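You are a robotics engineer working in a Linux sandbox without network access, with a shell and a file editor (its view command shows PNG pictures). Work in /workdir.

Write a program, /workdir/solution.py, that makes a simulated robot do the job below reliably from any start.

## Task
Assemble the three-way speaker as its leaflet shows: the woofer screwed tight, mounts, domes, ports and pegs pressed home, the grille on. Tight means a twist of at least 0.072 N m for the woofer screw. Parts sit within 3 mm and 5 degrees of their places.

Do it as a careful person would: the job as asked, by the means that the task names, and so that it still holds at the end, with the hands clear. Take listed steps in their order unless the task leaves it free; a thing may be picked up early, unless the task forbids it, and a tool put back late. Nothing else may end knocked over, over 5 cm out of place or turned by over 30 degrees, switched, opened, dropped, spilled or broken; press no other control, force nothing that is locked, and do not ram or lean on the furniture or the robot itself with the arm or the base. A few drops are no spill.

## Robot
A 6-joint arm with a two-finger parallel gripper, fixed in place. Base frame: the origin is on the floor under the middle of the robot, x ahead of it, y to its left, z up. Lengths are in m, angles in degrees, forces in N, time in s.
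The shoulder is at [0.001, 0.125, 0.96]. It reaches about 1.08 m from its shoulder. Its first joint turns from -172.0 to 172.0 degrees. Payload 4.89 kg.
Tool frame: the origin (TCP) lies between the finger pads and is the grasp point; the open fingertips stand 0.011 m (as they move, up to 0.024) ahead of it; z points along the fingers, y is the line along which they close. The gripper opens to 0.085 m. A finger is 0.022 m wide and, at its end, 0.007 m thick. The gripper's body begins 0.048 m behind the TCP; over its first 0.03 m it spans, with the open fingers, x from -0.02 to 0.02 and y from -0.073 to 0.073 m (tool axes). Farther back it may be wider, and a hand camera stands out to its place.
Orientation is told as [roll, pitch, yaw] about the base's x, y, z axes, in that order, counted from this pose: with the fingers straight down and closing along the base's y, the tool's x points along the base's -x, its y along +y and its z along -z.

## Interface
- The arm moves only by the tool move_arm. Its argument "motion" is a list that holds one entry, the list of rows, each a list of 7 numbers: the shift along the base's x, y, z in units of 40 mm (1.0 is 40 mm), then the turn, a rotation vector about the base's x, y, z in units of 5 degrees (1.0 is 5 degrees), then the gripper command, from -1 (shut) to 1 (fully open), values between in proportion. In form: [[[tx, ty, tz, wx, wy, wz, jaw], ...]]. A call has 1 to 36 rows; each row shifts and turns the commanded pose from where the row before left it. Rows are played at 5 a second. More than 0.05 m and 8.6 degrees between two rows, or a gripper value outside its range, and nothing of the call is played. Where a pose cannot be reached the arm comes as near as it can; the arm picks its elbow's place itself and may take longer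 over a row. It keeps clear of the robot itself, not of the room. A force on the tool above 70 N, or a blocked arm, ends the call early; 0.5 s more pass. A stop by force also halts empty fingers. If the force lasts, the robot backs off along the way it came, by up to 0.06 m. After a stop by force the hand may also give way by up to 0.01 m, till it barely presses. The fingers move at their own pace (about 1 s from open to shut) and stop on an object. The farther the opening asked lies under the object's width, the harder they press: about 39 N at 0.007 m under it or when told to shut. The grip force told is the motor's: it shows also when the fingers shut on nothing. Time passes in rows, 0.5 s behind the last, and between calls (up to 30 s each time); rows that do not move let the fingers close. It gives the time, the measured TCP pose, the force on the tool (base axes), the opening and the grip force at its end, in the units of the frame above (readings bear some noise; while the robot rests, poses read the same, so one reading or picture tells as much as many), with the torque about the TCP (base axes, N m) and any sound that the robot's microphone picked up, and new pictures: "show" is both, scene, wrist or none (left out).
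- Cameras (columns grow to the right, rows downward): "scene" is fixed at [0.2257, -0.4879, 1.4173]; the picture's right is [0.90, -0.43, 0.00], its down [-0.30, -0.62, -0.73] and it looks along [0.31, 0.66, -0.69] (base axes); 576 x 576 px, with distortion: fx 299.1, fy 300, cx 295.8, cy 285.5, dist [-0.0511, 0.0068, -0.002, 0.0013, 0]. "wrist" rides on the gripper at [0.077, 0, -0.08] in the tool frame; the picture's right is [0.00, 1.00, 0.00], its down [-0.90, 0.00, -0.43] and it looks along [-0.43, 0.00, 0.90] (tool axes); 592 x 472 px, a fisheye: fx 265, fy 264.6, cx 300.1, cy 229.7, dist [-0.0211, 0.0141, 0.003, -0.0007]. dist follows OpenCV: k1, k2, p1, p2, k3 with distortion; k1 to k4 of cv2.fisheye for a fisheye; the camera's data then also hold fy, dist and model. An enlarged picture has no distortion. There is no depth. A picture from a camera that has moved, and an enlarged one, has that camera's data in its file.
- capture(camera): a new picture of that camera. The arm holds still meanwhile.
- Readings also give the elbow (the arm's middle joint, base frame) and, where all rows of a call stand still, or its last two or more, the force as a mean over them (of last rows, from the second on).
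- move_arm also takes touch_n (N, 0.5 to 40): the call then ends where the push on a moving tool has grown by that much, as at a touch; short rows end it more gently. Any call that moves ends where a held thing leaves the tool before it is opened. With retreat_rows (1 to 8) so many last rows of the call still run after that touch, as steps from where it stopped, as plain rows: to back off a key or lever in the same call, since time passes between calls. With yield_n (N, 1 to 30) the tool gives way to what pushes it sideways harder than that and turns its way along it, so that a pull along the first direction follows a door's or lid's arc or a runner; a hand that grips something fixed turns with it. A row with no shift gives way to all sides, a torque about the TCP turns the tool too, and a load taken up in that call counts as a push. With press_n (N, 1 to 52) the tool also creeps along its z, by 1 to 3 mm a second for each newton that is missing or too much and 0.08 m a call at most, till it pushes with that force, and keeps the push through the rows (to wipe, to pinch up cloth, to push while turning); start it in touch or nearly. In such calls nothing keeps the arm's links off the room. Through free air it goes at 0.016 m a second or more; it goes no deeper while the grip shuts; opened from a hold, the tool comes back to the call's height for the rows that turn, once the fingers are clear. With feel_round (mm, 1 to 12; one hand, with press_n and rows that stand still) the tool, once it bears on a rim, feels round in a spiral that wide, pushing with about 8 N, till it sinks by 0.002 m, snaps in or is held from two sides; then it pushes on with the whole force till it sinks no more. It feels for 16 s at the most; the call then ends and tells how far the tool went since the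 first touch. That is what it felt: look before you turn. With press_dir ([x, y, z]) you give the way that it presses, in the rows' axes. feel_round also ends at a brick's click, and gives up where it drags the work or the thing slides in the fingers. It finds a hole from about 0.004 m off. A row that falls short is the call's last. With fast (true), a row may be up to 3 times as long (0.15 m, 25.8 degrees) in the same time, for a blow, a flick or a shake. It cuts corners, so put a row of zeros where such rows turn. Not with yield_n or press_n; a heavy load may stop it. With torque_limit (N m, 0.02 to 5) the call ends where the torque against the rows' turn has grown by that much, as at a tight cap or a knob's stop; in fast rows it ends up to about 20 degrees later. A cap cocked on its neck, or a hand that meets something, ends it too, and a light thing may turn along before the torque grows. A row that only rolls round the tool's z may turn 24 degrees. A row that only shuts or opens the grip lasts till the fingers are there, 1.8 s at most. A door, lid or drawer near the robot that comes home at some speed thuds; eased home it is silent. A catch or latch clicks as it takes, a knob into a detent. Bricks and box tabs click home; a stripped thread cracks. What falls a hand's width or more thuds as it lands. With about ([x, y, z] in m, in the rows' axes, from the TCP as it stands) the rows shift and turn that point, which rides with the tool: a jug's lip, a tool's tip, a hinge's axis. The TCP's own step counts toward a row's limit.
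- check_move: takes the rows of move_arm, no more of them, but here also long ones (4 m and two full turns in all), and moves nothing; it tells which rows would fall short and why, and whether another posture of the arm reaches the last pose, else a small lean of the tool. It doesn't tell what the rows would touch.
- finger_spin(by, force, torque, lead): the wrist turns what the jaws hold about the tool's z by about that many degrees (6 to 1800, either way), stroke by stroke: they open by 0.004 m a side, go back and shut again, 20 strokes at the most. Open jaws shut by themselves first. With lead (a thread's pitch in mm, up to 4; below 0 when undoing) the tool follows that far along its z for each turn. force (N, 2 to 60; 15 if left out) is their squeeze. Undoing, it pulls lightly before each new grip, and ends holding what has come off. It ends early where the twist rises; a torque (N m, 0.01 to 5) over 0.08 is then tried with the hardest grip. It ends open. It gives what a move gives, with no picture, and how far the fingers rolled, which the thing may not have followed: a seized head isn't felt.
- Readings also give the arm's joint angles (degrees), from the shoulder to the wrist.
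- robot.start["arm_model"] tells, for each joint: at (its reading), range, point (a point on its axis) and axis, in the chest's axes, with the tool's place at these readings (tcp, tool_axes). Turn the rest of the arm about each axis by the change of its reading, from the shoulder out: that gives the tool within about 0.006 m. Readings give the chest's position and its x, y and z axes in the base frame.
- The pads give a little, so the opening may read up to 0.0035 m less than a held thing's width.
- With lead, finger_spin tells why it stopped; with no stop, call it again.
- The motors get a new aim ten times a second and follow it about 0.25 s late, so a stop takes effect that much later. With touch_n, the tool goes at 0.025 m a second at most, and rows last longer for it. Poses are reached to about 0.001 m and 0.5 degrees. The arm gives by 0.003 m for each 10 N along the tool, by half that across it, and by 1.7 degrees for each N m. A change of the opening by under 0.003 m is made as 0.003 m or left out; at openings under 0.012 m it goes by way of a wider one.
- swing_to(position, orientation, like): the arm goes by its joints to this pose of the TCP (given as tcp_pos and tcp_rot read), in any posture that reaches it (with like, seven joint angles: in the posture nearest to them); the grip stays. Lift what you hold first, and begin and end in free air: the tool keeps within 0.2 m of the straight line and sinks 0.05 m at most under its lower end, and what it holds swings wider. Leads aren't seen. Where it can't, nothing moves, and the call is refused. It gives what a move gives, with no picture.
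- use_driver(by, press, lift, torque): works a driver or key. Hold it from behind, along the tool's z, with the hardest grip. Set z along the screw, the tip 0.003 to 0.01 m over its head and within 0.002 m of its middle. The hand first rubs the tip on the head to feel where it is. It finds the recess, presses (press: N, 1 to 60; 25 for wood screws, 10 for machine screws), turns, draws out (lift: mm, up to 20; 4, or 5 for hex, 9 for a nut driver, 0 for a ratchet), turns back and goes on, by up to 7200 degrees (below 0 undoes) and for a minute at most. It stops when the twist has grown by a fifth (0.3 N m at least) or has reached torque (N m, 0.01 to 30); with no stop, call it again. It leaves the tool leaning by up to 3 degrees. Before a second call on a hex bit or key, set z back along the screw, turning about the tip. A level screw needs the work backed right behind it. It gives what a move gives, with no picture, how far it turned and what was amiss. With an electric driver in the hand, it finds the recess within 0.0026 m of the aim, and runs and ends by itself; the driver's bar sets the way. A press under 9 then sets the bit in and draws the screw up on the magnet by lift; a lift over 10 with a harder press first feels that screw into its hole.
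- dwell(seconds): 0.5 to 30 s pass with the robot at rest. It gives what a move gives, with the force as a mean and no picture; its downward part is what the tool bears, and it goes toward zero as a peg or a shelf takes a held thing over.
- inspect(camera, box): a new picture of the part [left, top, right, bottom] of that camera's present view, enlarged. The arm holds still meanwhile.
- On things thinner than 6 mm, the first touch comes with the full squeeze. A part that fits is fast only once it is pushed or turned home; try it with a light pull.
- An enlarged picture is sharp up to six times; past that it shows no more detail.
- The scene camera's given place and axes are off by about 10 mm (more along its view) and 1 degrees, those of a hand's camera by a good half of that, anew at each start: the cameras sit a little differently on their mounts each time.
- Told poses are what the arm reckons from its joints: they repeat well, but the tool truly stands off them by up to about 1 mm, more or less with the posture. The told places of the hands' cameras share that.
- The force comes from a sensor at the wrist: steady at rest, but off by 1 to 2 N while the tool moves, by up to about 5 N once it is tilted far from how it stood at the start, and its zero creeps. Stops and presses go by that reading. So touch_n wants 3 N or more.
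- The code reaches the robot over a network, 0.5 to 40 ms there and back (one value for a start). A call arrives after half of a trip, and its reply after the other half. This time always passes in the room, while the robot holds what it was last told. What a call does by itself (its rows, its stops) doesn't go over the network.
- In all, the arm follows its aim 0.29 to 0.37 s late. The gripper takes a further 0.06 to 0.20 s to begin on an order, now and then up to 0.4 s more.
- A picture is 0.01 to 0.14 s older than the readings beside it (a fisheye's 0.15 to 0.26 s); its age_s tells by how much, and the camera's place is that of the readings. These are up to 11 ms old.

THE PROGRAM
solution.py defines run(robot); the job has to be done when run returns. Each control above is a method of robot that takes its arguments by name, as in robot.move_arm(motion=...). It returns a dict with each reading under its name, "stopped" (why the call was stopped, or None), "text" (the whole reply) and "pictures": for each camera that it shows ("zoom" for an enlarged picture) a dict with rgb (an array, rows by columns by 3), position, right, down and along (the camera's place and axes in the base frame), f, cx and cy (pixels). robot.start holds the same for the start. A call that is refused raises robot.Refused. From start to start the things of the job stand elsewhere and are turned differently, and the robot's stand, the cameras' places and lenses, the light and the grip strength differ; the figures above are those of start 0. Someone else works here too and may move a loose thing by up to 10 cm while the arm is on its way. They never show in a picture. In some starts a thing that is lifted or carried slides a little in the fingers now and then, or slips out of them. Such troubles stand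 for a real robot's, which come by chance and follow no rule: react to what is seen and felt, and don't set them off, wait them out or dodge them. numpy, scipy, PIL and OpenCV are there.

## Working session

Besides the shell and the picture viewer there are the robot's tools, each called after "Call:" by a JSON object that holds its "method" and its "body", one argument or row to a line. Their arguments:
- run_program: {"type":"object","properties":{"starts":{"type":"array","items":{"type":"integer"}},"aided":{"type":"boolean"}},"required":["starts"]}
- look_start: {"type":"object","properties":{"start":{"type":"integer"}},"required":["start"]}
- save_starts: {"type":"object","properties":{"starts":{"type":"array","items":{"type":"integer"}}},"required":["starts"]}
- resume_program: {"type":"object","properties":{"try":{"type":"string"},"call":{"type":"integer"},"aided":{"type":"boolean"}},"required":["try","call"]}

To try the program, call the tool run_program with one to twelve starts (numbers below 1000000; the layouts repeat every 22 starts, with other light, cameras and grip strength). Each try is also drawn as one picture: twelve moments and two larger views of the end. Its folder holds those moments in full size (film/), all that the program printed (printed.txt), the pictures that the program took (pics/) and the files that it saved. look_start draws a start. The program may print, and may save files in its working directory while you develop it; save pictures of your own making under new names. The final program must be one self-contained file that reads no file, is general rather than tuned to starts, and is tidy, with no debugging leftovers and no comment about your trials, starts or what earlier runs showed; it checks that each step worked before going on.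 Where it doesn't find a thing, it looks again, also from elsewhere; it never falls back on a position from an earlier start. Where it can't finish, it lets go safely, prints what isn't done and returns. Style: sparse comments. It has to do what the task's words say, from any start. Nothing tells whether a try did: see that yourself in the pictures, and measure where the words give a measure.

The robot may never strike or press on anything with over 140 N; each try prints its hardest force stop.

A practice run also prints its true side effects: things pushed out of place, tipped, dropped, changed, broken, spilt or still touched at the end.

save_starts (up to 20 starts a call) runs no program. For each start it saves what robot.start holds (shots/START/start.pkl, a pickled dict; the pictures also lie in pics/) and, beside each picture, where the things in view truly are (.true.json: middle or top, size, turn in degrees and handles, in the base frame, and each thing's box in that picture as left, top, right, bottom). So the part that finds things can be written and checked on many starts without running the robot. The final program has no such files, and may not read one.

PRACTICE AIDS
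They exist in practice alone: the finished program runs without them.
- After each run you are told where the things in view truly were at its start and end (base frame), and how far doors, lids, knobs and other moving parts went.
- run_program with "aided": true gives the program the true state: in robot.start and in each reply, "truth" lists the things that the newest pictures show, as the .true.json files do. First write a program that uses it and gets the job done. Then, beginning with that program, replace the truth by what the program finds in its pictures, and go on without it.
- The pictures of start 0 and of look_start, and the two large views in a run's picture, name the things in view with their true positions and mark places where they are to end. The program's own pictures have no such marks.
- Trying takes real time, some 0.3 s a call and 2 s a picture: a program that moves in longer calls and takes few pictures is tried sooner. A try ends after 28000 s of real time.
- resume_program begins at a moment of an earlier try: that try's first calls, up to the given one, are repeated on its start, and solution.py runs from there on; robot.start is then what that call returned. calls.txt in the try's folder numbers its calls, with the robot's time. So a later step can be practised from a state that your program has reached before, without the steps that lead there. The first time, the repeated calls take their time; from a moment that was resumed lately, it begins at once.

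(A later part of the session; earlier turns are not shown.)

```bash
cd /workdir; cut -c1-175 runs/030_start26/log.txt | grep -v cand | awk '$1>800' | head -120
```

```text
 800.2   821    move {'torque_limit': 0.07, 'fast': True} | stopped in row 7: the torque grew by the amount asked |  F [1.4, 0.4, 0.3] err [ 0.88  8.11 -0.08]
 800.2   821 stroke 77 of 165 0.07 stopped in row 7: the torque grew by the 0.0088 clear 0.7 M [-0.07, -0.03, -0.01] F [1.4, 0.4, 0.3] None
 806.9   829    move {'torque_limit': 0.08, 'fast': True} | stopped in row 8: the torque grew by the amount asked |  F [0.1, 0.1, 0.7] err [-1.06 -0.24  1.05]
 806.9   829 stroke 25 of 36 0.08 stopped in row 8: the torque grew by the 0.0088 clear 1.6 M [-0.04, 0.02, -0.08] F [0.1, 0.1, 0.7] None
 816.2   847    move {'torque_limit': 0.115, 'fast': True} | stopped in row 10: the torque grew by the amount asked |  F [-0.2, 0.3, 0.2] err [-0.95 -0.14 -0.1 ]
 816.2   847 stroke 31 of 36 0.115 stopped in row 10: the torque grew by th 0.0088 clear 0.3 M [-0.07, 0.04, -0.09] F [-0.2, 0.3, 0.2] None
 819.7   852    move {'torque_limit': 0.08, 'fast': True} | stopped in row 4: the torque grew by the amount asked |  F [0.0, -0.6, -0.2] err [-3.58 -0.2  -0.02]
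 819.7   852 stroke 2 of 36 0.08 stopped in row 4: the torque grew by the 0.0088 clear 0.5 M [0.04, 0.1, -0.09] F [0.0, -0.6, -0.2] None
 821.9   855    #55 register cabinet q 0.97 d [-0.57 -0.33 -0.16] rot [0.   0.   0.04]
 821.9   855    #56 sight screw q 0.77 d [ 0.07 -0.07  0.21] rot [-0.07  0.23 -0.  ] [-0.07  0.05  0.21]
 821.9   856 checkpoint 11
 821.9   856 ===== midrange mount home
 821.9   857 plan midrange mount direct True cost 0.43/0.93 grasp 0.25 w 60/71 lean 0>0 r 0.64>0.86 z 763.7
 827.7   861    #57 examine midrange mount q 0.62 d [ 0.04 -0.34  0.  ] rot [ 0.  0. -0.]
 834.0   866 grip midrange mount width 0.0595 miss [-0.04 -0.16 -0.08] left 0 air 36.93
 838.6   872    #58 regauge midrange mount q 0.81 d [-0.49  0.34 -0.83] rot [-0.11  0.18 -0.  ]
 838.6   872    #59 register cabinet q 0.96 d [ 0.05 -0.14  0.1 ] rot [0. 0. 0.]
 839.9   874    #60 regauge midrange mount q 0.81 d [-0.03  0.04 -0.08] rot [ 0.03 -0.04  0.  ]
 839.9   874    #61 register cabinet q 0.97 d [0.06 0.19 0.24] rot [0.   0.   0.04]
 843.2   878 insert midrange mount left 0 of 31 off [-0.    0.12  0.21] [0.4, 0.7, -0.1]
 845.6   881    #62 register cabinet q 0.97 d [-0.   -0.14  0.18] rot [ 0.    0.   -0.04]
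 845.6   881    #63 sight midrange mount q 0.91 d [-0.13  0.4  -1.77] rot [-0.25 -0.    0.  ] [ 0.29 -0.19  0.23]
 848.5   884    #64 register cabinet q 0.97 d [-0.08  0.01 -0.38] rot [0. 0. 0.]
 852.8   893    move {'press_n': 36, 'press_dir': [0, 0, -1]} |  | snap F [-3.6, -0.1, 36.7] err [ 0.7  0.5 -2.1]
 852.8   893 push True 0.0455 [-3.6, -0.1, 36.7]
 854.1   896    move {} | stopped in row 1: the held thing left the tool |  F [0.9, 1.3, 1.0] err [ -0.3  -0.1 -15. ]
 855.1   897 checkpoint 10
 855.1   897 ===== tweeter mount home
 855.1   898 plan tweeter mount direct True cost 0.50/0.95 grasp 0.40 w 44/55 lean 0>0 r 0.69>0.83 z 773.9
 860.5   902    #65 examine tweeter mount q 0.92 d [ 0.05 -0.09 -0.  ] rot [ 0.  0. -0.]
 866.8   906 grip tweeter mount width 0.0439 miss [-0.18 -0.23  0.2 ] left 0 air 26.28
 871.4   912    #66 regauge tweeter mount q 0.8 d [-0.41  0.25 -0.85] rot [0.01 0.23 0.  ]
 871.4   912    #67 register cabinet q 0.96 d [-0.01 -0.09  0.26] rot [0.   0.   0.04]
 872.7   914    #68 regauge tweeter mount q 0.84 d [-0.07  0.1  -0.18] rot [-0.01 -0.07 -0.  ]
 872.7   914    #69 register cabinet q 0.96 d [ 0.14 -0.1  -0.23] rot [ 0.    0.   -0.01]
 874.3   916    move {'touch_n': 6} | stopped in row 2: touch |  F [0.5, 0.4, -0.1] err [ 0.25  0.14 18.66]
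 874.3   916 insert tweeter mount left 18.66 of 21 off [ 0.25  0.14 18.66] [0.5, 0.4, -0.1]
 874.3   917    #70 regauge tweeter mount q 0.72 d [-0.41  0.68 -0.57] rot [0.91 0.61 0.  ]
 874.3   917    #71 register cabinet q 0.96 d [ 0.03 -0.04  2.04] rot [ 0.    0.   -0.02]
 874.3   917 rim -5.277 [ 1.18 -0.41 18.72]
 875.5   919    #72 regauge tweeter mount q 0.82 d [ 0.26 -0.46  0.4 ] rot [-0.76 -0.36  0.  ]
 875.5   919    #73 register cabinet q 0.94 d [-0.17  0.06 -1.57] rot [0.   0.   0.03]
 877.0   921    move {'touch_n': 6} | stopped in row 2: touch |  F [0.3, 0.2, -1.0] err [-0.32 -0.03 17.68]
 877.0   921 insert tweeter mount left 17.68 of 21 off [-0.32 -0.03 17.68] [0.3, 0.2, -1.0]
 879.4   924    #74 register cabinet q 0.95 d [ 0.02  0.19 -0.15] rot [0.   0.   0.02]
 879.4   924    #75 sight tweeter mount q 0.95 d [-0.14  0.19 -2.24] rot [-0.02  0.11  0.  ] [ 0.24 -0.06 -0.24]
 882.5   926    #76 register cabinet q 0.96 d [ 0.   -0.16 -0.31] rot [ 0.    0.   -0.01]
 886.8   933    move {'press_n': 36, 'press_dir': [0, 0, -1]} |  | snap F [-6.2, -1.7, 34.5] err [ 0.8  0.7 -1.5]
 886.8   933 push True 0.0304 [-6.2, -1.7, 34.5]
 888.0   935    move {} | stopped in row 1: the held thing left the tool |  F [0.2, 0.2, 1.0] err [ -0.1  -0.1 -15.7]
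 889.1   936 checkpoint 9
 889.1   936 ===== midrange dome home
 889.1   937 plan midrange dome direct True cost 0.30/0.64 grasp 0.25 w 56/67 lean 0>0 r 0.83>0.86 z 777.9
 895.2   941    #77 examine midrange dome q 0.5 d [-0.12  0.52 -0.  ] rot [0. 0. 0.]
 901.5   946 grip midrange dome width 0.0559 miss [ 0.51 -0.11  0.28] left 0 air 29.4
 906.3   952    #78 regauge midrange dome q 0.82 d [-0.27 -0.11 -0.16] rot [-0.09  0.09  0.  ]
 906.3   952    #79 register cabinet q 0.96 d [ 0.18  0.22 -0.03] rot [ 0.    0.   -0.03]
 907.5   954    #80 regauge midrange dome q 0.86 d [-0.07 -0.01  0.09] rot [ 0.08  0.01 -0.  ]
 907.5   954    #81 register cabinet q 0.95 d [-0.21 -0.15 -0.36] rot [0.   0.   0.04]
 910.6   957 insert midrange dome left 0 of 23 off [-0.27 -0.21  0.07] [0.3, -0.2, -1.9]
 913.0   959    #82 register cabinet q 0.97 d [0.14 0.18 0.46] rot [ 0.    0.   -0.05]
 913.0   959    #83 sight midrange dome q 0.81 d [-0.08 -0.23 -0.31] rot [-0.28  0.13  0.  ] [-0.08  0.33  1.69]
 916.2   962    #84 register cabinet q 0.96 d [-0.1  -0.26 -0.05] rot [0.   0.   0.02]
 920.4   966    move {'press_n': 36, 'press_dir': [0, 0, -1]} |  | snap F [-4.1, -1.4, 34.9] err [ 0.97  0.43 -1.71]
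 920.4   966 push True 0.0403 [-4.1, -1.4, 34.9]
 922.1   968    move {} | stopped in row 2: the held thing left the tool |  F [0.2, 0.1, -0.9] err [-0.69 -0.12 -6.31]
 923.6   969    #85 register cabinet q 0.97 d [ 0.01 -0.06 -0.08] rot [0.   0.   0.02]
 927.8   974 push False 0.0403 [-3.3, -3.4, 36.0]
 929.7   977    move {} | stopped in row 1: the held thing left the tool |  F [-0.4, -0.3, 0.0] err [ -1.    0.2 -15.3]
 930.8   978    #86 register cabinet q 0.97 d [-0.07  0.24  0.26] rot [ 0.    0.   -0.03]
 930.8   978    #87 sight midrange dome q 0.8 d [ 0.02 -0.1   0.73] rot [-0.25  0.25 -0.  ] [-0.13  0.5   0.73]
 932.4   980    #88 register cabinet q 0.97 d [-0.08 -0.06 -0.23] rot [0.   0.   0.02]
 936.7   985 push False 0.0416 [-5.8, -4.6, 47.5]
 938.4   987    move {} | stopped in row 2: the held thing left the tool |  F [-0.3, 0.1, 0.2] err [ -0.49  -0.74 -12.79]
 939.9   989    #89 register cabinet q 0.97 d [ 0.18  0.07 -0.14] rot [ 0.    0.   -0.01]
 944.1   994 push False 0.0403 [-3.6, -1.4, 36.0]
 945.9   997    move {} | stopped in row 2: the held thing left the tool |  F [0.1, 0.4, -0.6] err [-0.57 -0.61 -5.99]
 947.4   999    #90 register cabinet q 0.96 d [ 0.22 -0.05  0.02] rot [0.   0.   0.02]
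 951.6  1003 push False 0.04 [-3.5, -3.4, 35.4]
 953.3  1005    move {} | stopped in row 2: the held thing left the tool |  F [0.1, -0.2, -0.3] err [-0.98  0.42 -6.41]
 954.8  1007    #91 register cabinet q 0.97 d [-0.04  0.07 -0.  ] rot [0.   0.   0.01]
 959.0  1011 push False 0.0403 [-3.5, -1.1, 35.9]
 960.7  1014    move {} | stopped in row 2: the held thing left the tool |  F [-0.1, 0.4, -0.4] err [-0.04 -0.84 -6.02]
 962.2  1016    #92 register cabinet q 0.96 d [ 0.02  0.01 -0.03] rot [ 0.    0.   -0.01]
 966.5  1021 push False 0.0403 [-3.4, -3.2, 36.2]
 968.3  1024    move {} | stopped in row 2: the held thing left the tool |  F [0.1, -0.3, 0.0] err [-0.27 -0.05 -5.64]
```

```bash
cd /workdir; cut -c1-175 runs/030_start23/log.txt | grep -v cand | awk '$1>330' | head -70; echo; cut -c1-175 runs/030_start22/log.txt | grep -v cand | tail -12
```

```text
 346.7   390    #41 examine screw q 0.42 d [ 0.74  1.72 -0.  ] rot [ 0.   -0.    1.94]
 350.4   394    #42 examine screw q 0.34 d [-0.08 -0.76 -0.  ] rot [-0.    0.    0.96]
 382.6   412    #43 examine screw q 0.47 d [ 0.9   0.94 -0.  ] rot [-0.    0.    4.24]
 392.7   419    #44 examine screw q 0.47 d [ 0.05 -1.5   0.  ] rot [-0.   -0.    2.07]
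 423.9   442    #45 examine screw q 0.34 d [ 0.93 -0.39  0.  ] rot [-0.   -0.    5.37]
 435.0   448    #46 examine screw q 0.51 d [-0.12 -0.05 -0.  ] rot [-0.   -0.   -0.29]

 263.5   326    #41 sight screw q 0.84 d [-0.02 -0.14  0.36] rot [ 1.25 -0.27  0.  ] [0.08 0.04 4.86]
 263.5   326 checkpoint 16
 263.5   326 ===== screw 4 set in
 263.5   327 plan screw direct False cost 0.31/5.32 grasp 0.25 w 9/20 lean 0>0 r 0.79>0.68 z 722.1
 268.3   330    #42 examine screw q 0.33 d [-0.24 -0.08  0.  ] rot [-0.    0.    5.32]
 272.8   331    move {'touch_n': 4} | stopped in row 10: touch |  F [0.5, 0.3, 0.2] err [ 0.19 -0.36  1.46]
 274.1   332 grip screw width 0.0088 miss [ 0.35 -0.21  0.2 ] left 1.463 air 0.1982
 287.5   342    move {'touch_n': 4} | stopped in row 9: touch |  F [0.6, 0.4, 0.4] err [-0.14 -0.1   1.48]
 289.9   345 plan screw direct True cost 2.40/4.96 grasp 1.10 w 9/20 lean 52>30 r 0.68>0.86 z 793.6
 294.6   348    #43 examine screw q 0.42 d [ 0.55 -1.61 -0.  ] rot [ 0.   -0.   -2.63]
 300.4   351 grip screw width 0.0088 miss [ 0.78 -0.04 -0.49] left 0 air 1.078
 307.5   355    move {'touch_n': 4} | stopped in row 9: touch |  F [0.5, 0.9, 0.5] err [0.42 0.11 1.7 ]
```

```bash
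cd /workdir; cut -c1-175 runs/030_start23/log.txt | grep -v cand | awk '$1>215 && $1<345' | head -70; grep -n "left the tool" runs/030_start26/calls.txt | head -3;  sed -n 495,512p runs/030_start26/calls.txt | cut -c1-300; echo; cut -c1-175 runs/030_start22/log.txt | grep -v cand | head -70
```

```text
 219.5   301    #26 examine screw q 0.38 d [0.29 0.27 0.  ] rot [-0.    0.    7.47]
 219.5   302 plan screw direct False cost 0.27/3.94 grasp 0.25 w 9/20 lean 0>0 r 0.87>0.84 z 722.7
 222.7   304    #27 examine screw q 0.4 d [ 0.02  0.3  -0.  ] rot [-0.  -0.  -0.7]
 228.8   307 grip screw width 0.0088 miss [-0.17 -0.12  0.04] left 0 air 0.1984
 241.4   316 plan screw direct True cost 2.63/3.65 grasp 1.10 w 9/20 lean 67>15 r 0.84>0.90 z 792.2
 245.6   318    #28 examine screw q 0.34 d [ 0.57  0.14 -0.  ] rot [-0.    0.   -1.84]
 251.7   322 grip screw width 0.0088 miss [-0.1  -0.52 -0.29] left 0 air 1.316
 258.5   329    #29 regauge screw q 0.89 d [ 0.31  0.02 -0.11] rot [-0.48 -3.09  0.01]
 258.5   329    #30 register cabinet q 0.94 d [ 0.12 -0.08 -0.13] rot [0.   0.   0.02]
 260.0   331    #31 regauge screw q 0.88 d [-0.01  0.02 -0.02] rot [-0.07 -0.1   0.  ]
 260.0   332    #32 register cabinet q 0.95 d [-0.06  0.02 -0.32] rot [ 0.    0.   -0.01]
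 263.1   333 insert screw left 0 of 7.5 off [ 0.16  0.05 -0.27] [-0.3, 1.6, 0.5]
 265.3   336    #33 register cabinet q 0.96 d [ 0.14 -0.17  0.37] rot [0.   0.   0.01]
 265.3   336    #34 sight screw q 0.79 d [-0.2   0.13  0.62] rot [-0.56 -0.65  0.  ] [0.08 0.04 5.13]
 265.3   336 checkpoint 16
 265.3   336 ===== screw 4 set in
 265.3   339 plan screw direct False cost 2.88/5.41 grasp 1.89 w 21/32 lean 23>23 r 0.93>0.73 z 722.7
 272.8   343    #35 examine screw q 0.43 d [-1.21  1.19 -0.  ] rot [-0.    0.    0.16]
 279.1   345 grip screw width 0.004 miss [-0.14  0.34  0.26] left 0 air 0.5844
 282.6   349 plan screw direct False cost 3.03/5.48 grasp 1.89 w 21/32 lean 22>23 r 0.93>0.73 z 722.7
 285.4   350    #36 examine screw q 0.34 d [ 0.22 -6.77 -0.  ] rot [ -0.    -0.   -15.62]
 285.4   352 plan screw direct False cost 3.32/5.64 grasp 2.59 w 21/26 lean 22>23 r 0.93>0.73 z 722.7
 292.2   355    #37 examine screw q 0.46 d [ 1.34 -0.68  0.  ] rot [ 0.   -0.   -6.36]
 298.2   358 grip screw width 0.004 miss [-0.13  0.3  -0.28] left 0 air 0.1127
 301.7   361 plan screw direct False cost 3.58/5.76 grasp 2.43 w 21/26 lean 22>8 r 0.93>0.73 z 722.7
 304.6   363    #38 examine screw q 0.38 d [-3.15 -5.43  0.  ] rot [ -0.     0.   -18.78]
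 313.2   368    #39 examine screw q 0.44 d [ 0.85 -1.33  0.  ] rot [ 0.   -0.   -2.39]
 316.4   372    #40 examine screw q 0.34 d [ 0.07 -0.34  0.  ] rot [-0.    0.    1.49]
495 895.2 s inspect
496 899.5 s move_arm
497 901.5 s move_arm
498 902.8 s move_arm
499 906.3 s move_arm
500 906.3 s inspect
501 907.5 s move_arm
502 907.5 s inspect
503 910.6 s move_arm
504 911.9 s move_arm
505 913.0 s move_arm
506 913.0 s inspect
507 914.7 s move_arm
508 916.2 s move_arm
509 916.2 s inspect
510 918.3 s move_arm
511 920.4 s move_arm
512 921.3 s move_arm

  62.8   174 survey [('cabinet', array([0.76, 0.53, 0.76])), ('screw block', array([0.79, 0.17, 0.73])), ('peg block', array([0.42, 0.54, 0.73])), ('grille', array([0.51, 0.74
 101.5   188    move {'touch_n': 4} | stopped in row 11: touch |  F [0.2, -0.1, 1.0] err [0.27 0.11 4.97]
 102.8   190 height -8.121e-05 [ 0.  0. -0.] [-0. -0. -0.] 0.9996
 102.8   190 ===== woofer seated
 102.8   190 plan woofer direct True cost 0.06/0.12 grasp 0.00 w 20/31 lean 6>6 r 0.89>0.81 z 751.8
 107.4   193    #1 examine woofer q 0.87 d [0.23 0.67 0.  ] rot [0. 0. 0.]
 113.1   195 grip woofer width 0.0192 miss [-0.28 -0.2   0.31] left 0 air 44.84
 117.6   199    #2 regauge woofer q 0.88 d [ 0.08  0.4  -0.21] rot [ 0.43 -0.19 -0.08]
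 117.6   199    #3 register cabinet q 0.92 d [-0.17  0.35 -0.01] rot [0. 0. 0.]
 118.7   201    #4 regauge woofer q 0.9 d [ 0.02  0.02 -0.09] rot [-0.07 -0.04 -0.03]
 118.7   201    #5 register cabinet q 0.89 d [-0.06  0.01 -0.58] rot [ 0.    0.   -0.04]
 122.4   204    #6 regauge woofer q 0.84 d [ 0.04  0.07 -0.07] rot [ 0.06 -0.03  0.02]
 122.4   204    #7 register cabinet q 0.89 d [0.02 0.11 0.55] rot [0.   0.   0.05]
 124.4   205 insert woofer left 0 of 43.5 off [-0.38  0.25 -0.44] [0.1, 0.2, -2.9]
 126.8   207    #8 register cabinet q 0.91 d [ 0.17 -0.07  0.17] rot [ 0.    0.   -0.01]
 126.8   207    #9 sight woofer q 0.83 d [-0.21  0.33 -2.34] rot [-0.03 -0.17  0.  ] [ 0.15  0.3  -0.34]
 126.8   207 woofer holes 0.4473
 126.8   207 checkpoint 19
 126.8   207 ===== screw 1 set in
 126.8   208 plan screw direct True cost 2.47/2.99 grasp 1.10 w 9/20 lean 67>15 r 0.64>0.85 z 791.9
 134.9   211    #10 examine screw q 0.43 d [-0.57  0.61  0.  ] rot [ 0.   -0.   -3.02]
 141.2   214 grip screw width 0.0088 miss [-0.89  0.26  0.27] left 0 air 0.5937
 147.9   222    #11 regauge screw q 0.87 d [ 0.04 -0.36 -0.  ] rot [-2.76 -1.08  0.  ]
 147.9   222    #12 register cabinet q 0.95 d [ 0.2  -0.27  0.16] rot [0.   0.   0.07]
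 149.2   225    #13 regauge screw q 0.77 d [-0.09  0.5  -0.17] rot [ 2.68  0.79 -0.01]
 149.2   225    #14 register cabinet q 0.91 d [ 0.16 -0.14 -0.23] rot [0.   0.   0.05]
 151.7   227    move {'touch_n': 6} | stopped in row 8: touch |  F [0.0, -0.2, 0.5] err [-0.15  0.15  6.78]
 151.7   227 insert screw left 6.782 of 7.5 off [-0.15  0.15  6.78] [0.0, -0.2, 0.5]
 151.7   229    #15 regauge screw q 0.81 d [ 0.07 -0.39  0.15] rot [-2.07 -0.64 -0.  ]
 151.7   230    #16 register cabinet q 0.9 d [0.16 0.32 0.16] rot [0.   0.   0.02]
 151.7   230 rim -0.3956 [-0.55 -0.47 15.6 ]
 153.0   232    #17 regauge screw q 0.82 d [ 0.03 -0.18  0.11] rot [-0.78 -0.32  0.  ]
 153.0   233    #18 register cabinet q 0.92 d [-0.13 -0.21  0.14] rot [ 0.    0.   -0.01]
 155.9   235 insert screw left 0 of 7.5 off [ 0.67 -0.01 -0.17] [0.4, -0.7, 0.3]
 157.9   237    #19 register cabinet q 0.9 d [0.18 0.01 0.19] rot [ 0.    0.   -0.11]
 157.9   238    #20 sight screw q 0.84 d [ 0.04  0.02 -0.02] rot [-0.12  0.75 -0.  ] [-0.07  0.07  4.48]
 157.9   238 checkpoint 18
 157.9   238 ===== screw 2 set in
 157.9   241 plan screw direct False cost 2.29/5.71 grasp 1.68 w 21/32 lean 22>8 r 0.95>0.67 z 722.1
 165.8   244    #21 examine screw q 0.55 d [ 0.69  0.75 -0.  ] rot [-0.   -0.   -1.17]
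 171.9   247 grip screw width 0.0208 miss [ 0.37 -0.08  0.09] left 0 air 0.6046
 180.9   254    move {'touch_n': 4} | stopped in row 8: touch |  F [0.2, -0.2, 0.5] err [0.34 0.59 2.31]
 183.2   255 plan screw direct True cost 2.87/4.39 grasp 1.10 w 9/20 lean 52>30 r 0.67>0.77 z 792.3
 188.6   259    #22 examine screw q 0.37 d [-0.17  0.56  0.  ] rot [ 0.   -0.    4.99]
 194.2   261 grip screw width 0.0088 miss [ 0.66 -0.1   0.16] left 0 air 1.08
 201.0   270    #23 regauge screw q 0.85 d [ 0.12  0.18 -0.25] rot [ 0.98 -1.91  0.01]
 201.0   270    #24 register cabinet q 0.89 d [-0.47  0.43 -0.34] rot [ 0.    0.   -0.01]
 202.4   274    #25 regauge screw q 0.82 d [0.38 0.1  0.09] rot [ 0.92 -2.51  0.01]
 202.4   274    #26 register cabinet q 0.87 d [ 0.18  0.16 -0.27] rot [0.   0.   0.02]
 205.3   276 insert screw left 0 of 7.5 off [-0.19 -0.21  0.53] [0.4, 0.1, 0.9]
 207.5   279    #27 register cabinet q 0.84 d [ 0.11 -0.12 -0.01] rot [ 0.    0.   -0.02]
 207.5   280    #28 sight screw q 0.83 d [-0.14 -0.01  0.34] rot [ 0.26 -1.14  0.  ] [ 0.07 -0.02  4.84]
 207.5   280 checkpoint 17
 207.5   280 ===== screw 3 set in
 207.5   281 plan screw direct False cost 0.61/4.64 grasp 0.55 w 9/20 lean 0>0 r 0.74>0.68 z 722.1
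 211.9   283    #29 examine screw q 0.4 d [-0.52  0.66  0.  ] rot [-0.    0.    7.34]
 211.9   284 plan screw direct False cost 0.56/4.42 grasp 0.25 w 9/20 lean 0>0 r 0.74>0.68 z 722.1
 219.8   288    #30 examine screw q 0.38 d [ 1.37 -1.66  0.  ] rot [ 0.    0.   -5.61]
 225.5   291 grip screw width 0.0088 miss [-0.35  0.41  0.22] left 0 air 0.1987
 231.3   296    move {'touch_n': 4} | stopped in row 9: touch |  F [0.7, -0.1, 0.2] err [ 0.4  -0.14  1.62]
 233.7   297 plan screw direct True cost 2.40/4.14 grasp 1.10 w 9/20 lean 52>30 r 0.68>0.79 z 791.7
 237.2   299    #31 examine screw q 0.35 d [ 0.07  0.71 -0.  ] rot [-0.   -0.    1.27]
 241.8   301    move {'touch_n': 4} | stopped in row 10: touch |  F [0.7, 0.6, 2.1] err [ 0.13 -0.07  0.84]
 243.0   302 grip screw width 0.0088 miss [ 0.71  0.13 -0.46] left 0.8381 air 1.079
 252.9   311    #32 regauge screw q 0.74 d [-0.45  0.35 -0.23] rot [2.87 0.58 0.03]
 252.9   311    #33 register cabinet q 0.83 d [-0.35 -0.28  0.28] rot [ 0.    0.   -0.07]
 254.2   313    #34 regauge screw q 0.78 d [0.16 0.31 0.07] rot [ 2.33 -0.52  0.05]
 254.2   313    #35 register cabinet q 0.86 d [-0.39  0.35  0.21] rot [0.   0.   0.07]
 257.1   315    move {'touch_n': 6} | stopped in row 10: touch |  F [0.8, 0.5, 0.1] err [-0.13  0.37  2.78]
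 257.1   315 insert screw left 2.777 of 7.5 off [-0.13  0.37  2.78] [0.8, 0.5, 0.1]
```

```bash
cd /workdir; cut -c1-165 runs/030_start36/log.txt | grep -v "cand\|register\|stroke\|torque_limit\|checkpoint" | awk '$1>780 || $1<150'
```

```text
  89.5   215 survey [('cabinet', array([0.74, 0.32, 0.76])), ('grille', array([0.5 , 0.54, 0.72])), ('screw block', array([0.79, 0.03, 0.73])), ('peg block', array([
 128.7   230    move {'touch_n': 4} | stopped in row 12: touch |  F [0.6, 0.2, 1.1] err [-0.03 -0.    4.6 ]
 129.9   231 height -0.0004478 [ 0.   -0.01  0.  ] [ 0.   -0.   -0.01] 0.9998
 129.9   231 ===== woofer seated
 129.9   232 plan woofer direct True cost 0.22/0.43 grasp 0.08 w 20/31 lean 18>18 r 0.96>0.73 z 751.5
 135.6   235    #1 examine woofer q 0.01 d [2.36 0.93 0.  ] rot [0.   0.   4.94]
 141.7   239 plan woofer direct True cost 0.16/0.32 grasp 0.00 w 20/31 lean 12>12 r 0.92>0.73 z 751.5
 147.5   242    #2 examine woofer q 0.85 d [0.18 0.33 0.  ] rot [0.   0.   0.08]
 791.4   829    #62 sight screw q 0.8 d [-0.06 -0.12 -0.48] rot [0.28 0.18 0.  ] [-0.02 -0.11 -0.48]
 791.4   829 ===== midrange mount home
 791.4   830 plan midrange mount direct True cost 0.30/0.76 grasp 0.25 w 60/71 lean 0>0 r 0.59>0.76 z 764.1
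 797.2   834    #63 examine midrange mount q 0.79 d [0.61 0.02 0.  ] rot [ 0.  0. -0.]
 803.4   839 grip midrange mount width 0.0591 miss [0.13 0.29 0.38] left 0 air 36.93
 807.8   844    #64 regauge midrange mount q 0.84 d [-0.38 -0.18 -1.03] rot [ 0.15  0.27 -0.  ]
 809.0   847    #66 regauge midrange mount q 0.84 d [-0.05 -0.02 -0.09] rot [ 0.05 -0.05 -0.  ]
 810.6   849    move {'touch_n': 6} | stopped in row 3: touch |  F [-0.4, 0.1, -0.2] err [ 0.02 -0.25 28.33]
 810.6   849 insert midrange mount left 28.33 of 31 off [ 0.02 -0.25 28.33] [-0.4, 0.1, -0.2]
 810.6   850    #68 regauge midrange mount q 0.84 d [-0.15  0.08 -0.05] rot [ 0.1   0.17 -0.  ]
 810.6   850 rim -2.891 [-0.53 -0.07 31.11]
 811.9   852    #70 regauge midrange mount q 0.82 d [ 0.15 -0.01  0.12] rot [ 0.07 -0.16  0.  ]
 813.4   854    move {'touch_n': 6} | stopped in row 3: touch |  F [-0.2, -0.5, 0.0] err [ 0.01 -0.21 28.1 ]
 813.4   854 insert midrange mount left 28.1 of 31 off [ 0.01 -0.21 28.1 ] [-0.2, -0.5, 0.0]
 813.4   856    #72 regauge midrange mount q 0.83 d [-0.03  0.03  0.05] rot [ 0.21  0.13 -0.  ]
 813.4   856 rim -1.797 [ 0.  -0.1 32.2]
 814.7   858    #74 regauge midrange mount q 0.85 d [-0.03 -0.01  0.02] rot [ 0.05  0.06 -0.  ]
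 818.1   864 insert midrange mount left 0 of 31 off [-0.1   0.05  0.45] [-0.2, -0.3, 0.2]
 820.4   867    #77 sight midrange mount q 0.92 d [-0.25  0.19 -1.97] rot [0.03 0.14 0.  ] [-0.35 -0.07  0.03]
 828.4   878    move {'press_n': 36, 'press_dir': [0, 0, -1]} |  | snap F [-6.6, 0.4, 35.3] err [ 0.6  0.5 -2. ]
 828.4   878 push True 0.0444 [-6.6, 0.4, 35.3]
 830.0   881    move {} | stopped in row 2: the held thing left the tool |  F [0.2, -1.1, 0.1] err [-0.73  0.31 -3.06]
 835.7   889 push False 0.0435 [-7.6, 0.4, 35.3]
 837.0   892    move {} | stopped in row 1: the held thing left the tool |  F [-0.2, 0.1, 1.0] err [  0.37   0.08 -15.69]
 838.1   894    #81 sight midrange mount q 0.91 d [-0.17 -0.11 -1.2 ] rot [ 0.2   0.23 -0.  ] [-0.5  -0.27 -1.2 ]
 838.1   894 ===== tweeter mount home
 838.1   895 plan tweeter mount direct True cost 0.59/0.84 grasp 0.55 w 44/55 lean 0>0 r 0.74>0.79 z 773.8
 843.4   900    #82 examine tweeter mount q 0.82 d [ 0.6  -0.11 -0.  ] rot [ 0.  0. -0.]
 849.6   904 grip tweeter mount width 0.0441 miss [ 0.38 -0.24  0.48] left 0 air 26.98
 854.0   909    #83 regauge tweeter mount q 0.81 d [-0.19 -0.21 -0.73] rot [ 0.1 -0.1  0. ]
 855.2   911    #85 regauge tweeter mount q 0.81 d [-0.08 -0.05 -0.16] rot [-0.05 -0.11  0.  ]
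 858.2   915 insert tweeter mount left 0 of 21 off [-0.27 -0.51  0.14] [-0.1, -0.5, 0.4]
 860.5   918    #88 sight tweeter mount q 0.92 d [-0.34 -0.03 -2.19] rot [ 0.18 -0.14 -0.  ] [-0.22 -0.21 -0.19]
 867.8   927    move {'press_n': 36, 'press_dir': [0, 0, -1]} |  | snap F [-6.3, -0.5, 35.0] err [ 0.2  0.4 -1.5]
 867.8   927 push True 0.0291 [-6.3, -0.5, 35.0]
 869.0   928    move {} | stopped in row 1: the held thing left the tool |  F [-0.1, -0.3, 2.3] err [  0.   -0.3 -15.7]
 870.1   929 ===== midrange dome home
 870.1   930 plan midrange dome direct True cost 0.30/0.56 grasp 0.25 w 56/67 lean 0>0 r 0.84>0.76 z 778.3
 876.0   934    #90 examine midrange dome q 0.57 d [0.85 0.14 0.  ] rot [ 0.  0. -0.]
 882.2   938 grip midrange dome width 0.0555 miss [ 0.05 -0.46  0.7 ] left 0 air 29.4
 887.6   944    #91 regauge midrange dome q 0.81 d [ 0.54 -0.42  0.2 ] rot [ 0.17  0.04 -0.  ]
 888.8   946    #93 regauge midrange dome q 0.83 d [ 0.18 -0.08  0.19] rot [ 0.11 -0.09  0.  ]
 891.9   951 insert midrange dome left 0 of 23 off [ 0.62 -0.02 -0.18] [0.9, -0.3, -2.0]
 894.2   953    #96 sight midrange dome q 0.87 d [ 0.12 -0.19 -0.21] rot [0.41 0.12 0.  ] [0.11 0.01 1.79]
 902.0   961    move {'press_n': 36, 'press_dir': [0, 0, -1]} |  | snap F [-6.0, -0.9, 38.3] err [ 0.75  0.76 -1.35]
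 902.0   961 push True 0.0384 [-6.0, -0.9, 38.3]
 903.3   962    move {} | stopped in row 1: the held thing left the tool |  F [0.2, -0.6, 1.0] err [ -0.1  -0.3 -15.5]
 904.4   963 ===== tweeter dome home
 904.4   964 plan tweeter dome direct True cost 0.35/0.69 grasp 0.25 w 40/51 lean 0>0 r 0.71>0.79 z 788.0
 910.8   968    #98 examine tweeter dome q 0.78 d [ 0.53 -0.01  0.  ] rot [0. 0. 0.]
 916.4   971 grip tweeter dome width 0.0396 miss [-0.12 -0.01 -0.48] left 0 air 18.48
 921.4   976    #99 regauge tweeter dome q 0.84 d [-0.16 -0.36  0.03] rot [ 0.04 -0.05  0.  ]
 922.5   978    #101 regauge tweeter dome q 0.91 d [-0.07 -0.13  0.27] rot [ 0.2   0.36 -0.  ]
 925.2   981 insert tweeter dome left 0 of 13 off [-0.12 -0.2  -0.44] [0.4, -1.2, 0.3]
 927.5   984    #104 sight tweeter dome q 0.83 d [-0.03 -0.05 -0.59] rot [ 0.41  0.12 -0.  ] [-0.06 -0.01  1.41]
 934.8   992    move {'press_n': 36, 'press_dir': [0, 0, -1]} |  | snap F [-5.3, -2.5, 36.3] err [ 0.82 -0.12 -1.44]
 934.8   992 push True 0.0264 [-5.3, -2.5, 36.3]
 936.4   994    move {} | stopped in row 2: the held thing left the tool |  F [-0.6, -1.0, 0.7] err [-0.67  0.12 -3.56]
 942.1   999 push False 0.0264 [-7.5, 0.7, 36.4]
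 943.8  1002    move {} | stopped in row 2: the held thing left the tool |  F [-0.8, -0.7, -0.1] err [-0.45 -0.68 -3.51]
 949.5  1008 push False 0.0264 [-7.0, 0.8, 36.5]
 950.7  1011    move {} | stopped in row 1: the held thing left the tool |  F [-0.7, -0.8, 2.3] err [ -0.3  -0.1 -15.6]
 951.8  1013    #109 sight tweeter dome q 0.82 d [ 0.15 -0.02  0.1 ] rot [0.   0.35 0.  ] [0.   0.03 0.1 ]
 951.8  1013 ===== port 1 home
 951.8  1015 plan port direct True cost 1.10/2.68 grasp 0.46 w 35/46 lean 39>45 r 0.62>0.82 z 762.0
 960.2  1020    #110 examine port q 0.62 d [-0.56  0.35 -0.  ] rot [ 0.    0.   -0.37]
 965.9  1023 grip port width 0.0348 miss [-0.24 -0.07  0.3 ] left 0 air 4.076
 973.9  1032    #111 regauge port q 0.99 d [-0.28 -0.15 -1.44] rot [-0.17 -0.07  0.  ]
 975.1  1035    #113 regauge port q 1 d [-0.01 -0.07 -0.5 ] rot [-0.08 -0.04  0.  ]
 978.5  1038 insert port left 0 of 33 off [ 0.27  0.35 -0.51] [-1.4, -2.3, 1.2]
 980.6  1040    #116 sight port q 0.96 d [-0.32  0.09 -1.22] rot [0.02 0.31 0.  ] [-0.4  -0.25  0.78]
 990.1  1050    move {'press_n': 36, 'press_dir': [0, 0, -1]} |  | snap F [-8.3, -2.3, 35.5] err [ 0.8   0.09 -0.98]
 990.1  1050 push True 0.0213 [-8.3, -2.3, 35.5]
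 991.3  1052    move {} | stopped in row 1: the held thing left the tool |  F [0.2, -0.8, 1.5] err [  0.8    0.09 -16.78]
 992.4  1053 ===== port 2 home
 992.4  1059 plan port direct False cost 0.03/2.15 grasp 0.00 w 35/46 lean 2>2 r 0.86>0.60 z 732.7
1002.9  1065    #118 examine port q 0.85 d [ 0.63 -0.39  0.  ] rot [ 0.   -0.   -0.02]
1008.8  1069 grip port width 0.0348 miss [0.24 0.3  0.1 ] left 0 air 7.997
1016.9  1075    move {'touch_n': 4} | stopped in row 9: touch |  F [-0.4, -0.9, 0.5] err [ 0.15 -0.26  1.45]
1019.4  1077 plan port direct True cost 0.62/2.08 grasp 0.16 w 35/46 lean 39>45 r 0.60>0.73 z 762.2
1023.4  1081    #119 examine port q 0.84 d [-4.42 -1.72 -0.  ] rot [0.   0.   2.78]
1029.2  1084 grip port width 0.0336 miss [ 0.03 -0.34  0.32] left 0 air 5.024
1036.2  1093    #120 regauge port q 0.86 d [ 1.3   0.89 -0.4 ] rot [ 0.22 -0.58 -0.  ]
1037.4  1095    #122 regauge port q 0.8 d [-0.5  -0.25  0.36] rot [-1.68  2.91  0.02]
1038.9  1096    move {'touch_n': 6} | stopped in row 2: touch |  F [-1.4, -2.3, 2.5] err [ 0.33 -0.25 32.6 ]
1038.9  1096 insert port left 32.6 of 33 off [ 0.33 -0.25 32.6 ] [-1.4, -2.3, 2.5]
1038.9  1097    #124 regauge port q 0.82 d [-0.61 -0.14  0.02] rot [ 0.03  0.35 -0.  ]
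1038.9  1097 rim -0.6402 [ 0.03 -0.86 44.36]
1040.1  1099    #126 regauge port q 0.81 d [0.56 0.18 0.03] rot [-0.17 -0.26  0.  ]
1041.7  1101    move {'touch_n': 6} | stopped in row 2: touch |  F [-1.0, -1.8, 3.0] err [-0.36  0.2  32.49]
1041.7  1101 insert port left 32.49 of 33 off [-0.36  0.2  32.49] [-1.0, -1.8, 3.0]
1041.7  1102    #128 regauge port q 0.89 d [ 0.23  0.13 -1.73] rot [-0.5   0.72  0.01]
1041.7  1102 rim -2.299 [ 0.16  0.34 42.7 ]
1043.0  1105    #130 regauge port q 0.87 d [1.88 1.13 0.06] rot [ 0.45 -0.5  -0.  ]
1044.5  1107    move {'touch_n': 6} | stopped in row 3: touch |  F [-0.8, -2.0, 2.5] err [ 0.59  0.1  30.89]
1044.5  1107 insert port left 30.89 of 33 off [ 0.59  0.1  30.89] [-0.8, -2.0, 2.5]
1044.5  1108    #132 regauge port q 0.93 d [ 0.02 -0.04 -0.36] rot [-0.35  0.57  0.  ]
1044.5  1108 rim -2.32 [ 0.19  0.4  42.68]
1045.8  1110    #134 regauge port q 0.9 d [1.14 0.65 0.03] rot [ 0.23 -0.29 -0.  ]
1047.4  1113    #136 regauge port q 0.9 d [0.46 0.2  0.  ] rot [-0.05  0.04  0.  ]
1048.6  1115    #138 regauge port q 0.92 d [ 0.03  0.05 -0.08] rot [-0.05  0.25  0.  ]
1050.2  1116    move {'touch_n': 6} | stopped in row 2: touch |  F [-1.2, -2.7, 2.7] err [-0.38  0.52 31.95]
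1050.2  1116 insert port left 31.95 of 33 off [-0.38  0.52 31.95] [-1.2, -2.7, 2.7]
1050.2  1117    #140 regauge port q 0.95 d [-0.48 -0.3   0.28] rot [-0.08 -0.    0.  ]
1050.2  1117 rim -0.9788 [-0.82 -0.27 44.02]
1051.4  1120    #142 regauge port q 0.94 d [-0.12 -0.02 -0.  ] rot [ 0.09 -0.06 -0.  ]
1052.9  1121    move {'touch_n': 6} | stopped in row 2: touch |  F [-1.0, -1.9, 3.5] err [ 0.57 -0.31 31.92]
1052.9  1121 insert port left 31.92 of 33 off [ 0.57 -0.31 31.92] [-1.0, -1.9, 3.5]
1052.9  1122    #144 regauge port q 0.92 d [-0.39 -0.18  0.14] rot [0.03 0.06 0.  ]
1052.9  1122 rim -0.8779 [ 0.63  0.17 44.12]
1054.1  1124    #146 regauge port q 0.94 d [-0.01  0.   -0.01] rot [ 0.01 -0.06 -0.  ]
1055.7  1126    move {'touch_n': 6} | stopped in row 2: touch |  F [-1.3, -1.4, 2.5] err [-0.4  -0.37 31.98]
1055.7  1126 insert port left 31.98 of 33 off [-0.4  -0.37 31.98] [-1.3, -1.4, 2.5]
1055.7  1127    #148 regauge port q 0.96 d [-0.39 -0.23  0.3 ] rot [ 0.03 -0.05 -0.  ]
1055.7  1127 rim -0.8578 [-0.48 -1.25 44.14]
1056.9  1129    #150 regauge port q 0.94 d [-0.31 -0.15 -0.  ] rot [-0.1  -0.02  0.  ]
1058.6  1130    move {'touch_n': 6} | stopped in row 3: touch |  F [-1.3, -2.0, 2.0] err [ 0.65  0.42 31.02]
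1058.6  1130 insert port left 31.02 of 33 off [ 0.65  0.42 31.02] [-1.3, -2.0, 2.0]
1058.6  1131    #152 regauge port q 0.95 d [ 0.38  0.21 -0.26] rot [ 0.06 -0.11 -0.  ]
1058.6  1131 rim -2.211 [ 0.63  1.83 42.79]
1059.8  1133    #154 regauge port q 0.89 d [ 0.39  0.21 -0.  ] rot [0.04 0.01 0.  ]
1061.3  1134    move {'touch_n': 6} | stopped in row 2: touch |  F [-1.7, -2.0, 3.0] err [-0.24 -0.07 31.86]
1061.3  1134 insert port left 31.86 of 33 off [-0.24 -0.07 31.86] [-1.7, -2.0, 3.0]
1061.3  1135    #156 regauge port q 0.95 d [-0.22 -0.12  0.1 ] rot [-0.06  0.1   0.  ]
1061.3  1135 rim -0.9494 [-0.48 -0.94 44.05]
1075.5  1147 plan port direct True cost 0.57/2.12 grasp 0.16 w 35/46 lean 39>45 r 0.61>0.73 z 761.8
1078.0  1149    #158 examine port q 0.74 d [-2.55 -1.04 -0.  ] rot [ 0.   -0.   -0.08]
1084.4  1153 grip port width 0.0336 miss [ 0.25  0.16 -0.02] left 0 air 5.024
1091.8  1161    #159 regauge port q 0.86 d [ 1.27 -0.96 -0.71] rot [-0.31 -0.61  0.  ]
1093.0  1164    #161 regauge port q 0.82 d [-0.44  0.57  0.43] rot [ 2.57  2.42 -0.02]
1094.6  1166    move {'touch_n': 6} | stopped in row 3: touch |  F [-1.5, -1.9, 1.0] err [ 0.16  0.3  31.82]
1094.6  1166 insert port left 31.82 of 33 off [ 0.16  0.3  31.82] [-1.5, -1.9, 1.0]
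1094.6  1167    #163 regauge port q 0.9 d [ 0.62 -0.62  0.06] rot [ 0.07  0.13 -0.  ]
1094.6  1167 rim -1.374 [ 0.54  0.04 43.63]
1095.8  1169    #165 regauge port q 0.83 d [-0.38  0.4  -0.05] rot [ 0.01  0.21 -0.  ]
1097.3  1172    move {'touch_n': 6} | stopped in row 2: touch |  F [-0.8, -1.9, 1.5] err [ 0.18 -0.38 32.19]
1097.3  1172 insert port left 32.19 of 33 off [ 0.18 -0.38 32.19] [-0.8, -1.9, 1.5]
1097.3  1173    #167 regauge port q 0.99 d [ 0.21 -0.27 -1.07] rot [0.22 0.29 0.  ]
1097.3  1173 rim -1.71 [ 1.57  0.39 43.29]
1098.6  1175    #169 regauge port q 0.85 d [ 0.2  -0.19  0.23] rot [-0.59 -0.6  -0.  ]
1100.1  1177    move {'touch_n': 6} | stopped in row 2: touch |  F [-1.4, -2.0, 1.2] err [-0.16 -0.28 31.65]
1100.1  1177 insert port left 31.65 of 33 off [-0.16 -0.28 31.65] [-1.4, -2.0, 1.2]
1100.1  1178    #171 regauge port q 0.97 d [ 0.68 -0.66 -0.42] rot [ 0.39  0.34 -0.  ]
1100.1  1178 rim -1.65 [ 0.62 -0.12 43.35]
1101.3  1180    #173 regauge port q 0.94 d [ 0.02 -0.06 -0.12] rot [ 0.31  0.34 -0.  ]
1103.0  1182    move {'touch_n': 6} | stopped in row 3: touch |  F [-1.4, -2.1, 1.0] err [ 0.14 -0.34 31.01]
1103.0  1182 insert port left 31.01 of 33 off [ 0.14 -0.34 31.01] [-1.4, -2.1, 1.0]
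1103.0  1183    #175 regauge port q 0.82 d [-0.45  0.57  1.38] rot [-0.22 -0.35  0.  ]
1103.0  1183 rim -0.3853 [-0.4  -0.12 44.61]
1104.2  1185    #177 regauge port q 0.79 d [-0.12  0.05 -0.  ] rot [-0.06 -0.11  0.  ]
1107.7  1190 insert port left 0 of 33 off [0.15 0.06 0.99] [0.8, -3.8, 2.8]
1110.0  1194    #180 sight port q 0.92 d [ 0.11 -0.14 -0.96] rot [0.13 0.3  0.  ] [ 0.04 -0.08  1.04]
1119.3  1203    move {'press_n': 36, 'press_dir': [0, 0, -1]} |  | snap F [-7.2, 0.9, 36.9] err [ 0.37  0.74 -0.76]
1119.3  1203 push True 0.0207 [-7.2, 0.9, 36.9]
1120.6  1206    move {} | stopped in row 1: the held thing left the tool |  F [0.0, -0.1, 1.8] err [  0.17   0.34 -16.66]
1121.7  1206 ===== peg 1 home
1121.7  1207 plan peg direct True cost 2.25/2.66 grasp 1.10 w 14/25 lean 60>30 r 0.46>0.86 z 787.6
1128.2  1212    #182 examine peg q 0.8 d [0.46 0.46 0.  ] rot [-0.    0.    0.12]
1133.9  1214 grip peg width 0.0141 miss [-0.1   0.24 -0.14] left 0 air 3.084
1141.3  1221    #183 regauge peg q 0.84 d [-0.13  0.41 -0.35] rot [ 0.39 -0.74  0.  ]
1142.6  1225    #185 regauge peg q 0.82 d [-0.02  0.   -0.03] rot [-0.03  0.09 -0.  ]
1145.3  1229 insert peg left 0 of 7 off [ 0.12 -0.02  3.47] [-2.3, -1.1, 6.6]
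1148.1  1235    #188 sight peg q 0.71 d [-0.01 -1.07  2.91] rot [ 2.61 -2.71  0.  ] [0.79 0.91 4.97]
1157.2  1246    move {'press_n': 36, 'press_dir': [0, 0, -1]} |  | snap F [1.6, -1.3, 35.7] err [ 3.5  0.3 -7.1]
1157.2  1246 push True 0.006 [1.6, -1.3, 35.7]
1159.1  1250    move {} | stopped in row 2: the held thing left the tool |  F [-0.4, -0.6, 0.1] err [-2.58  0.38 -6.28]
1165.3  1259 push False 0.0084 [-1.7, -2.2, 35.9]
1167.2  1263    #192 sight peg q 0.84 d [0.15 1.1  0.05] rot [-2.69  1.28 -0.01] [ 0.56  0.55 -0.  ]
1167.2  1263 ===== peg 2 home
1167.2  1265 plan peg direct False cost 0.62/2.46 grasp 0.25 w 14/25 lean 0>0 r 0.43>0.58 z 726.8
1174.3  1269    #193 examine peg q 0.73 d [-0.18 -0.06  0.  ] rot [ 0.   -0.   -0.27]
1180.2  1272 grip peg width 0.0141 miss [-0.13 -0.26 -0.09] left 0 air 2.963
1188.8  1278    move {'touch_n': 4} | stopped in row 9: touch |  F [-0.3, -0.9, 0.9] err [0.43 0.13 1.35]
1191.3  1280 plan peg direct True cost 1.55/2.05 grasp 0.50 w 14/25 lean 53>37 r 0.58>0.78 z 787.9
1194.9  1282    #194 examine peg q 0.77 d [-4.57 -1.58 -0.  ] rot [-0.    0.   -0.03]
1194.9  1282 plan peg direct True cost 1.45/1.96 grasp 0.50 w 14/25 lean 53>37 r 0.58>0.78 z 787.9
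1196.7  1284    #195 examine peg q 0.7 d [-0.38 -0.07 -0.  ] rot [ 0.    0.   -0.04]
1202.6  1286 grip peg width 0.0135 miss [ 0.19 -0.17  0.17] left 0 air 1.881
1209.7  1295    #196 regauge peg q 0.88 d [ 0.04  0.55 -0.06] rot [ 0.8  -1.27  0.01]
1211.1  1298    #198 regauge peg q 0.83 d [ 0.04 -0.    0.01] rot [-0.06 -0.53  0.  ]
1213.8  1303 insert peg left 0 of 7 off [ 0.13 -0.    2.6 ] [-2.0, -1.7, 6.2]
1216.6  1307    #201 sight peg q 0.71 d [0.22 0.19 3.94] rot [-0.32 -0.33 -0.  ] [0.22 0.29 5.94]
1226.6  1317    move {'press_n': 36, 'press_dir': [0, 0, -1]} |  | snap F [-4.7, -3.5, 34.9] err [ 0.9   0.17 -6.53]
1226.6  1317 push True 0.0117 [-4.7, -3.5, 34.9]
1228.9  1321    move {} | stopped in row 2: the held thing left the tool |  F [-0.4, -0.4, 0.2] err [-0.93 -0.05 -3.96]
1235.1  1328 push False 0.0087 [-6.6, -5.2, 35.8]
1237.0  1332    #205 sight peg q 0.8 d [-0.06 -0.02  0.16] rot [-0.2   0.97 -0.  ] [-0.05 -0.13  0.16]
1237.0  1332 ===== peg 3 home
1237.0  1336 plan peg direct False cost 0.94/2.66 grasp 0.65 w 8/19 lean 8>8 r 0.58>0.60 z 726.8
1247.4  1343    #206 examine peg q 0.81 d [ 0.27 -0.32  0.  ] rot [-0.    0.    0.25]
1253.0  1346 grip peg width 0.0075 miss [-0.51  0.05 -0.56] left 0 air 2.71
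1260.2  1352    move {'touch_n': 4} | stopped in row 9: touch |  F [-0.9, -1.0, 0.4] err [ 0.11 -0.23  0.85]
1262.7  1353 plan peg direct True cost 1.59/2.13 grasp 0.50 w 14/25 lean 53>38 r 0.60>0.65 z 787.7
1267.3  1356    #207 examine peg q 0.75 d [ 0.07 -0.47  0.  ] rot [-0.   -0.   -0.54]
1273.1  1359 grip peg width 0.0135 miss [0.02 0.39 0.25] left 0 air 1.881
1280.1  1366    #208 regauge peg q 0.81 d [-0.26 -0.03 -0.35] rot [ 2.17 -0.92 -0.03]
1281.4  1370    #210 regauge peg q 0.85 d [-0.04  0.02 -0.06] rot [ 0.19 -0.06 -0.  ]
1284.1  1375    move {'touch_n': 6} | stopped in row 9: touch |  F [0.6, -0.8, 1.4] err [0.15 0.24 2.41]
1284.1  1375 insert peg left 2.412 of 7 off [0.15 0.24 2.41] [0.6, -0.8, 1.4]
1286.6  1379    #213 sight peg q 0.87 d [0.08 0.33 3.84] rot [-1.15  0.25  0.  ] [ 0.11 -0.16  5.85]
1296.5  1389    move {'press_n': 36, 'press_dir': [0, 0, -1]} |  | snap F [-4.4, -5.5, 35.1] err [ 1.51 -0.07 -5.93]
1296.5  1389 push True 0.0081 [-4.4, -5.5, 35.1]
1298.5  1392 ===== peg 4 home
1303.0  1396    #215 examine peg q 0.78 d [ 0.51 -1.27  0.  ] rot [-0.   0.   1.8]
1305.8  1399    #216 examine peg q 0.8 d [-0.14  0.42  0.23] rot [ 0.07 -0.12  0.36]
1326.0  1417 plan peg direct False cost 1.17/2.83 grasp 0.55 w 14/25 lean 15>15 r 0.60>0.59 z 726.8
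1335.3  1422    #217 examine peg q 0.66 d [-0.37  0.79  0.  ] rot [-0.   -0.   -0.15]
1341.2  1426 grip peg width 0.0135 miss [ 0.06 -0.44 -0.31] left 0 air 1.699
1353.0  1436 plan peg direct True cost 1.58/2.08 grasp 0.50 w 14/25 lean 53>37 r 0.59>0.75 z 787.7
1357.4  1439    #218 examine peg q 0.73 d [-0.12  0.36 -0.  ] rot [ 0.    0.   -0.02]
1363.3  1444 grip peg width 0.0135 miss [ 0.26  0.68 -0.02] left 0 air 1.881
1370.0  1452    #219 regauge peg q 0.8 d [ 0.02  0.21 -0.47] rot [-1.64 -0.52 -0.01]
1371.3  1456    #221 regauge peg q 0.85 d [ 0.02 -0.    0.  ] rot [ 0.01 -0.06 -0.  ]
1374.1  1460 insert peg left 0 of 7 off [-0.25  0.05  2.46] [-2.0, -2.4, 6.6]
1376.8  1465    #224 sight peg q 0.86 d [ 0.37 -0.11  3.42] rot [-0.35 -0.15  0.  ] [0.5  0.12 5.42]
1386.2  1474    move {'press_n': 36, 'press_dir': [0, 0, -1]} |  | snap F [-5.4, -0.4, 36.5] err [ 1.09  0.99 -5.97]
1386.2  1474 push True 0.0105 [-5.4, -0.4, 36.5]
1387.9  1477    move {} | stopped in row 2: the held thing left the tool |  F [-0.3, -0.6, 0.1] err [-0.89 -0.76 -2.83]
1394.1  1483 push False 0.0084 [-7.2, 0.9, 35.6]
1396.0  1488    #228 sight peg q 0.89 d [0.69 1.02 0.15] rot [1.05 0.44 0.  ] [-0.2   1.51  0.15]
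1396.0  1488 ===== grille home
1396.0  1488 plan grille direct True cost 0.52/0.60 grasp 0.25 w 38/49 lean 0>0 r 0.70>0.75 z 824.7
1401.9  1491    #229 examine grille q 0.94 d [0.84 0.2  0.  ] rot [ 0.    0.   -0.03]
1407.5  1493 grip grille width 0.0375 miss [-0.2   0.07  0.25] left 0 air 3.291
1412.9  1498    #230 regauge grille q 0.91 d [ 0.02  0.26 -0.44] rot [-0.19 -0.02 -0.04]
1414.1  1501    #232 regauge grille q 0.93 d [ 0.02  0.04 -0.19] rot [0.01 0.11 0.03]
1417.4  1505 insert grille left 0 of 11 off [0.59 0.21 0.66] [-0.9, -0.5, 4.1]
1419.7  1509    #235 sight grille q 0.91 d [ 0.21 -0.07 -1.39] rot [-0.05 -0.01  0.07] [0.2  0.1  0.61]
1426.9  1518 push False 0.0225 [-2.4, -1.2, 14.5]
1428.8  1521    #238 sight grille q 0.9 d [0.14 0.03 0.57] rot [-0.03  0.02  0.05] [0.27 0.21 0.57]
```

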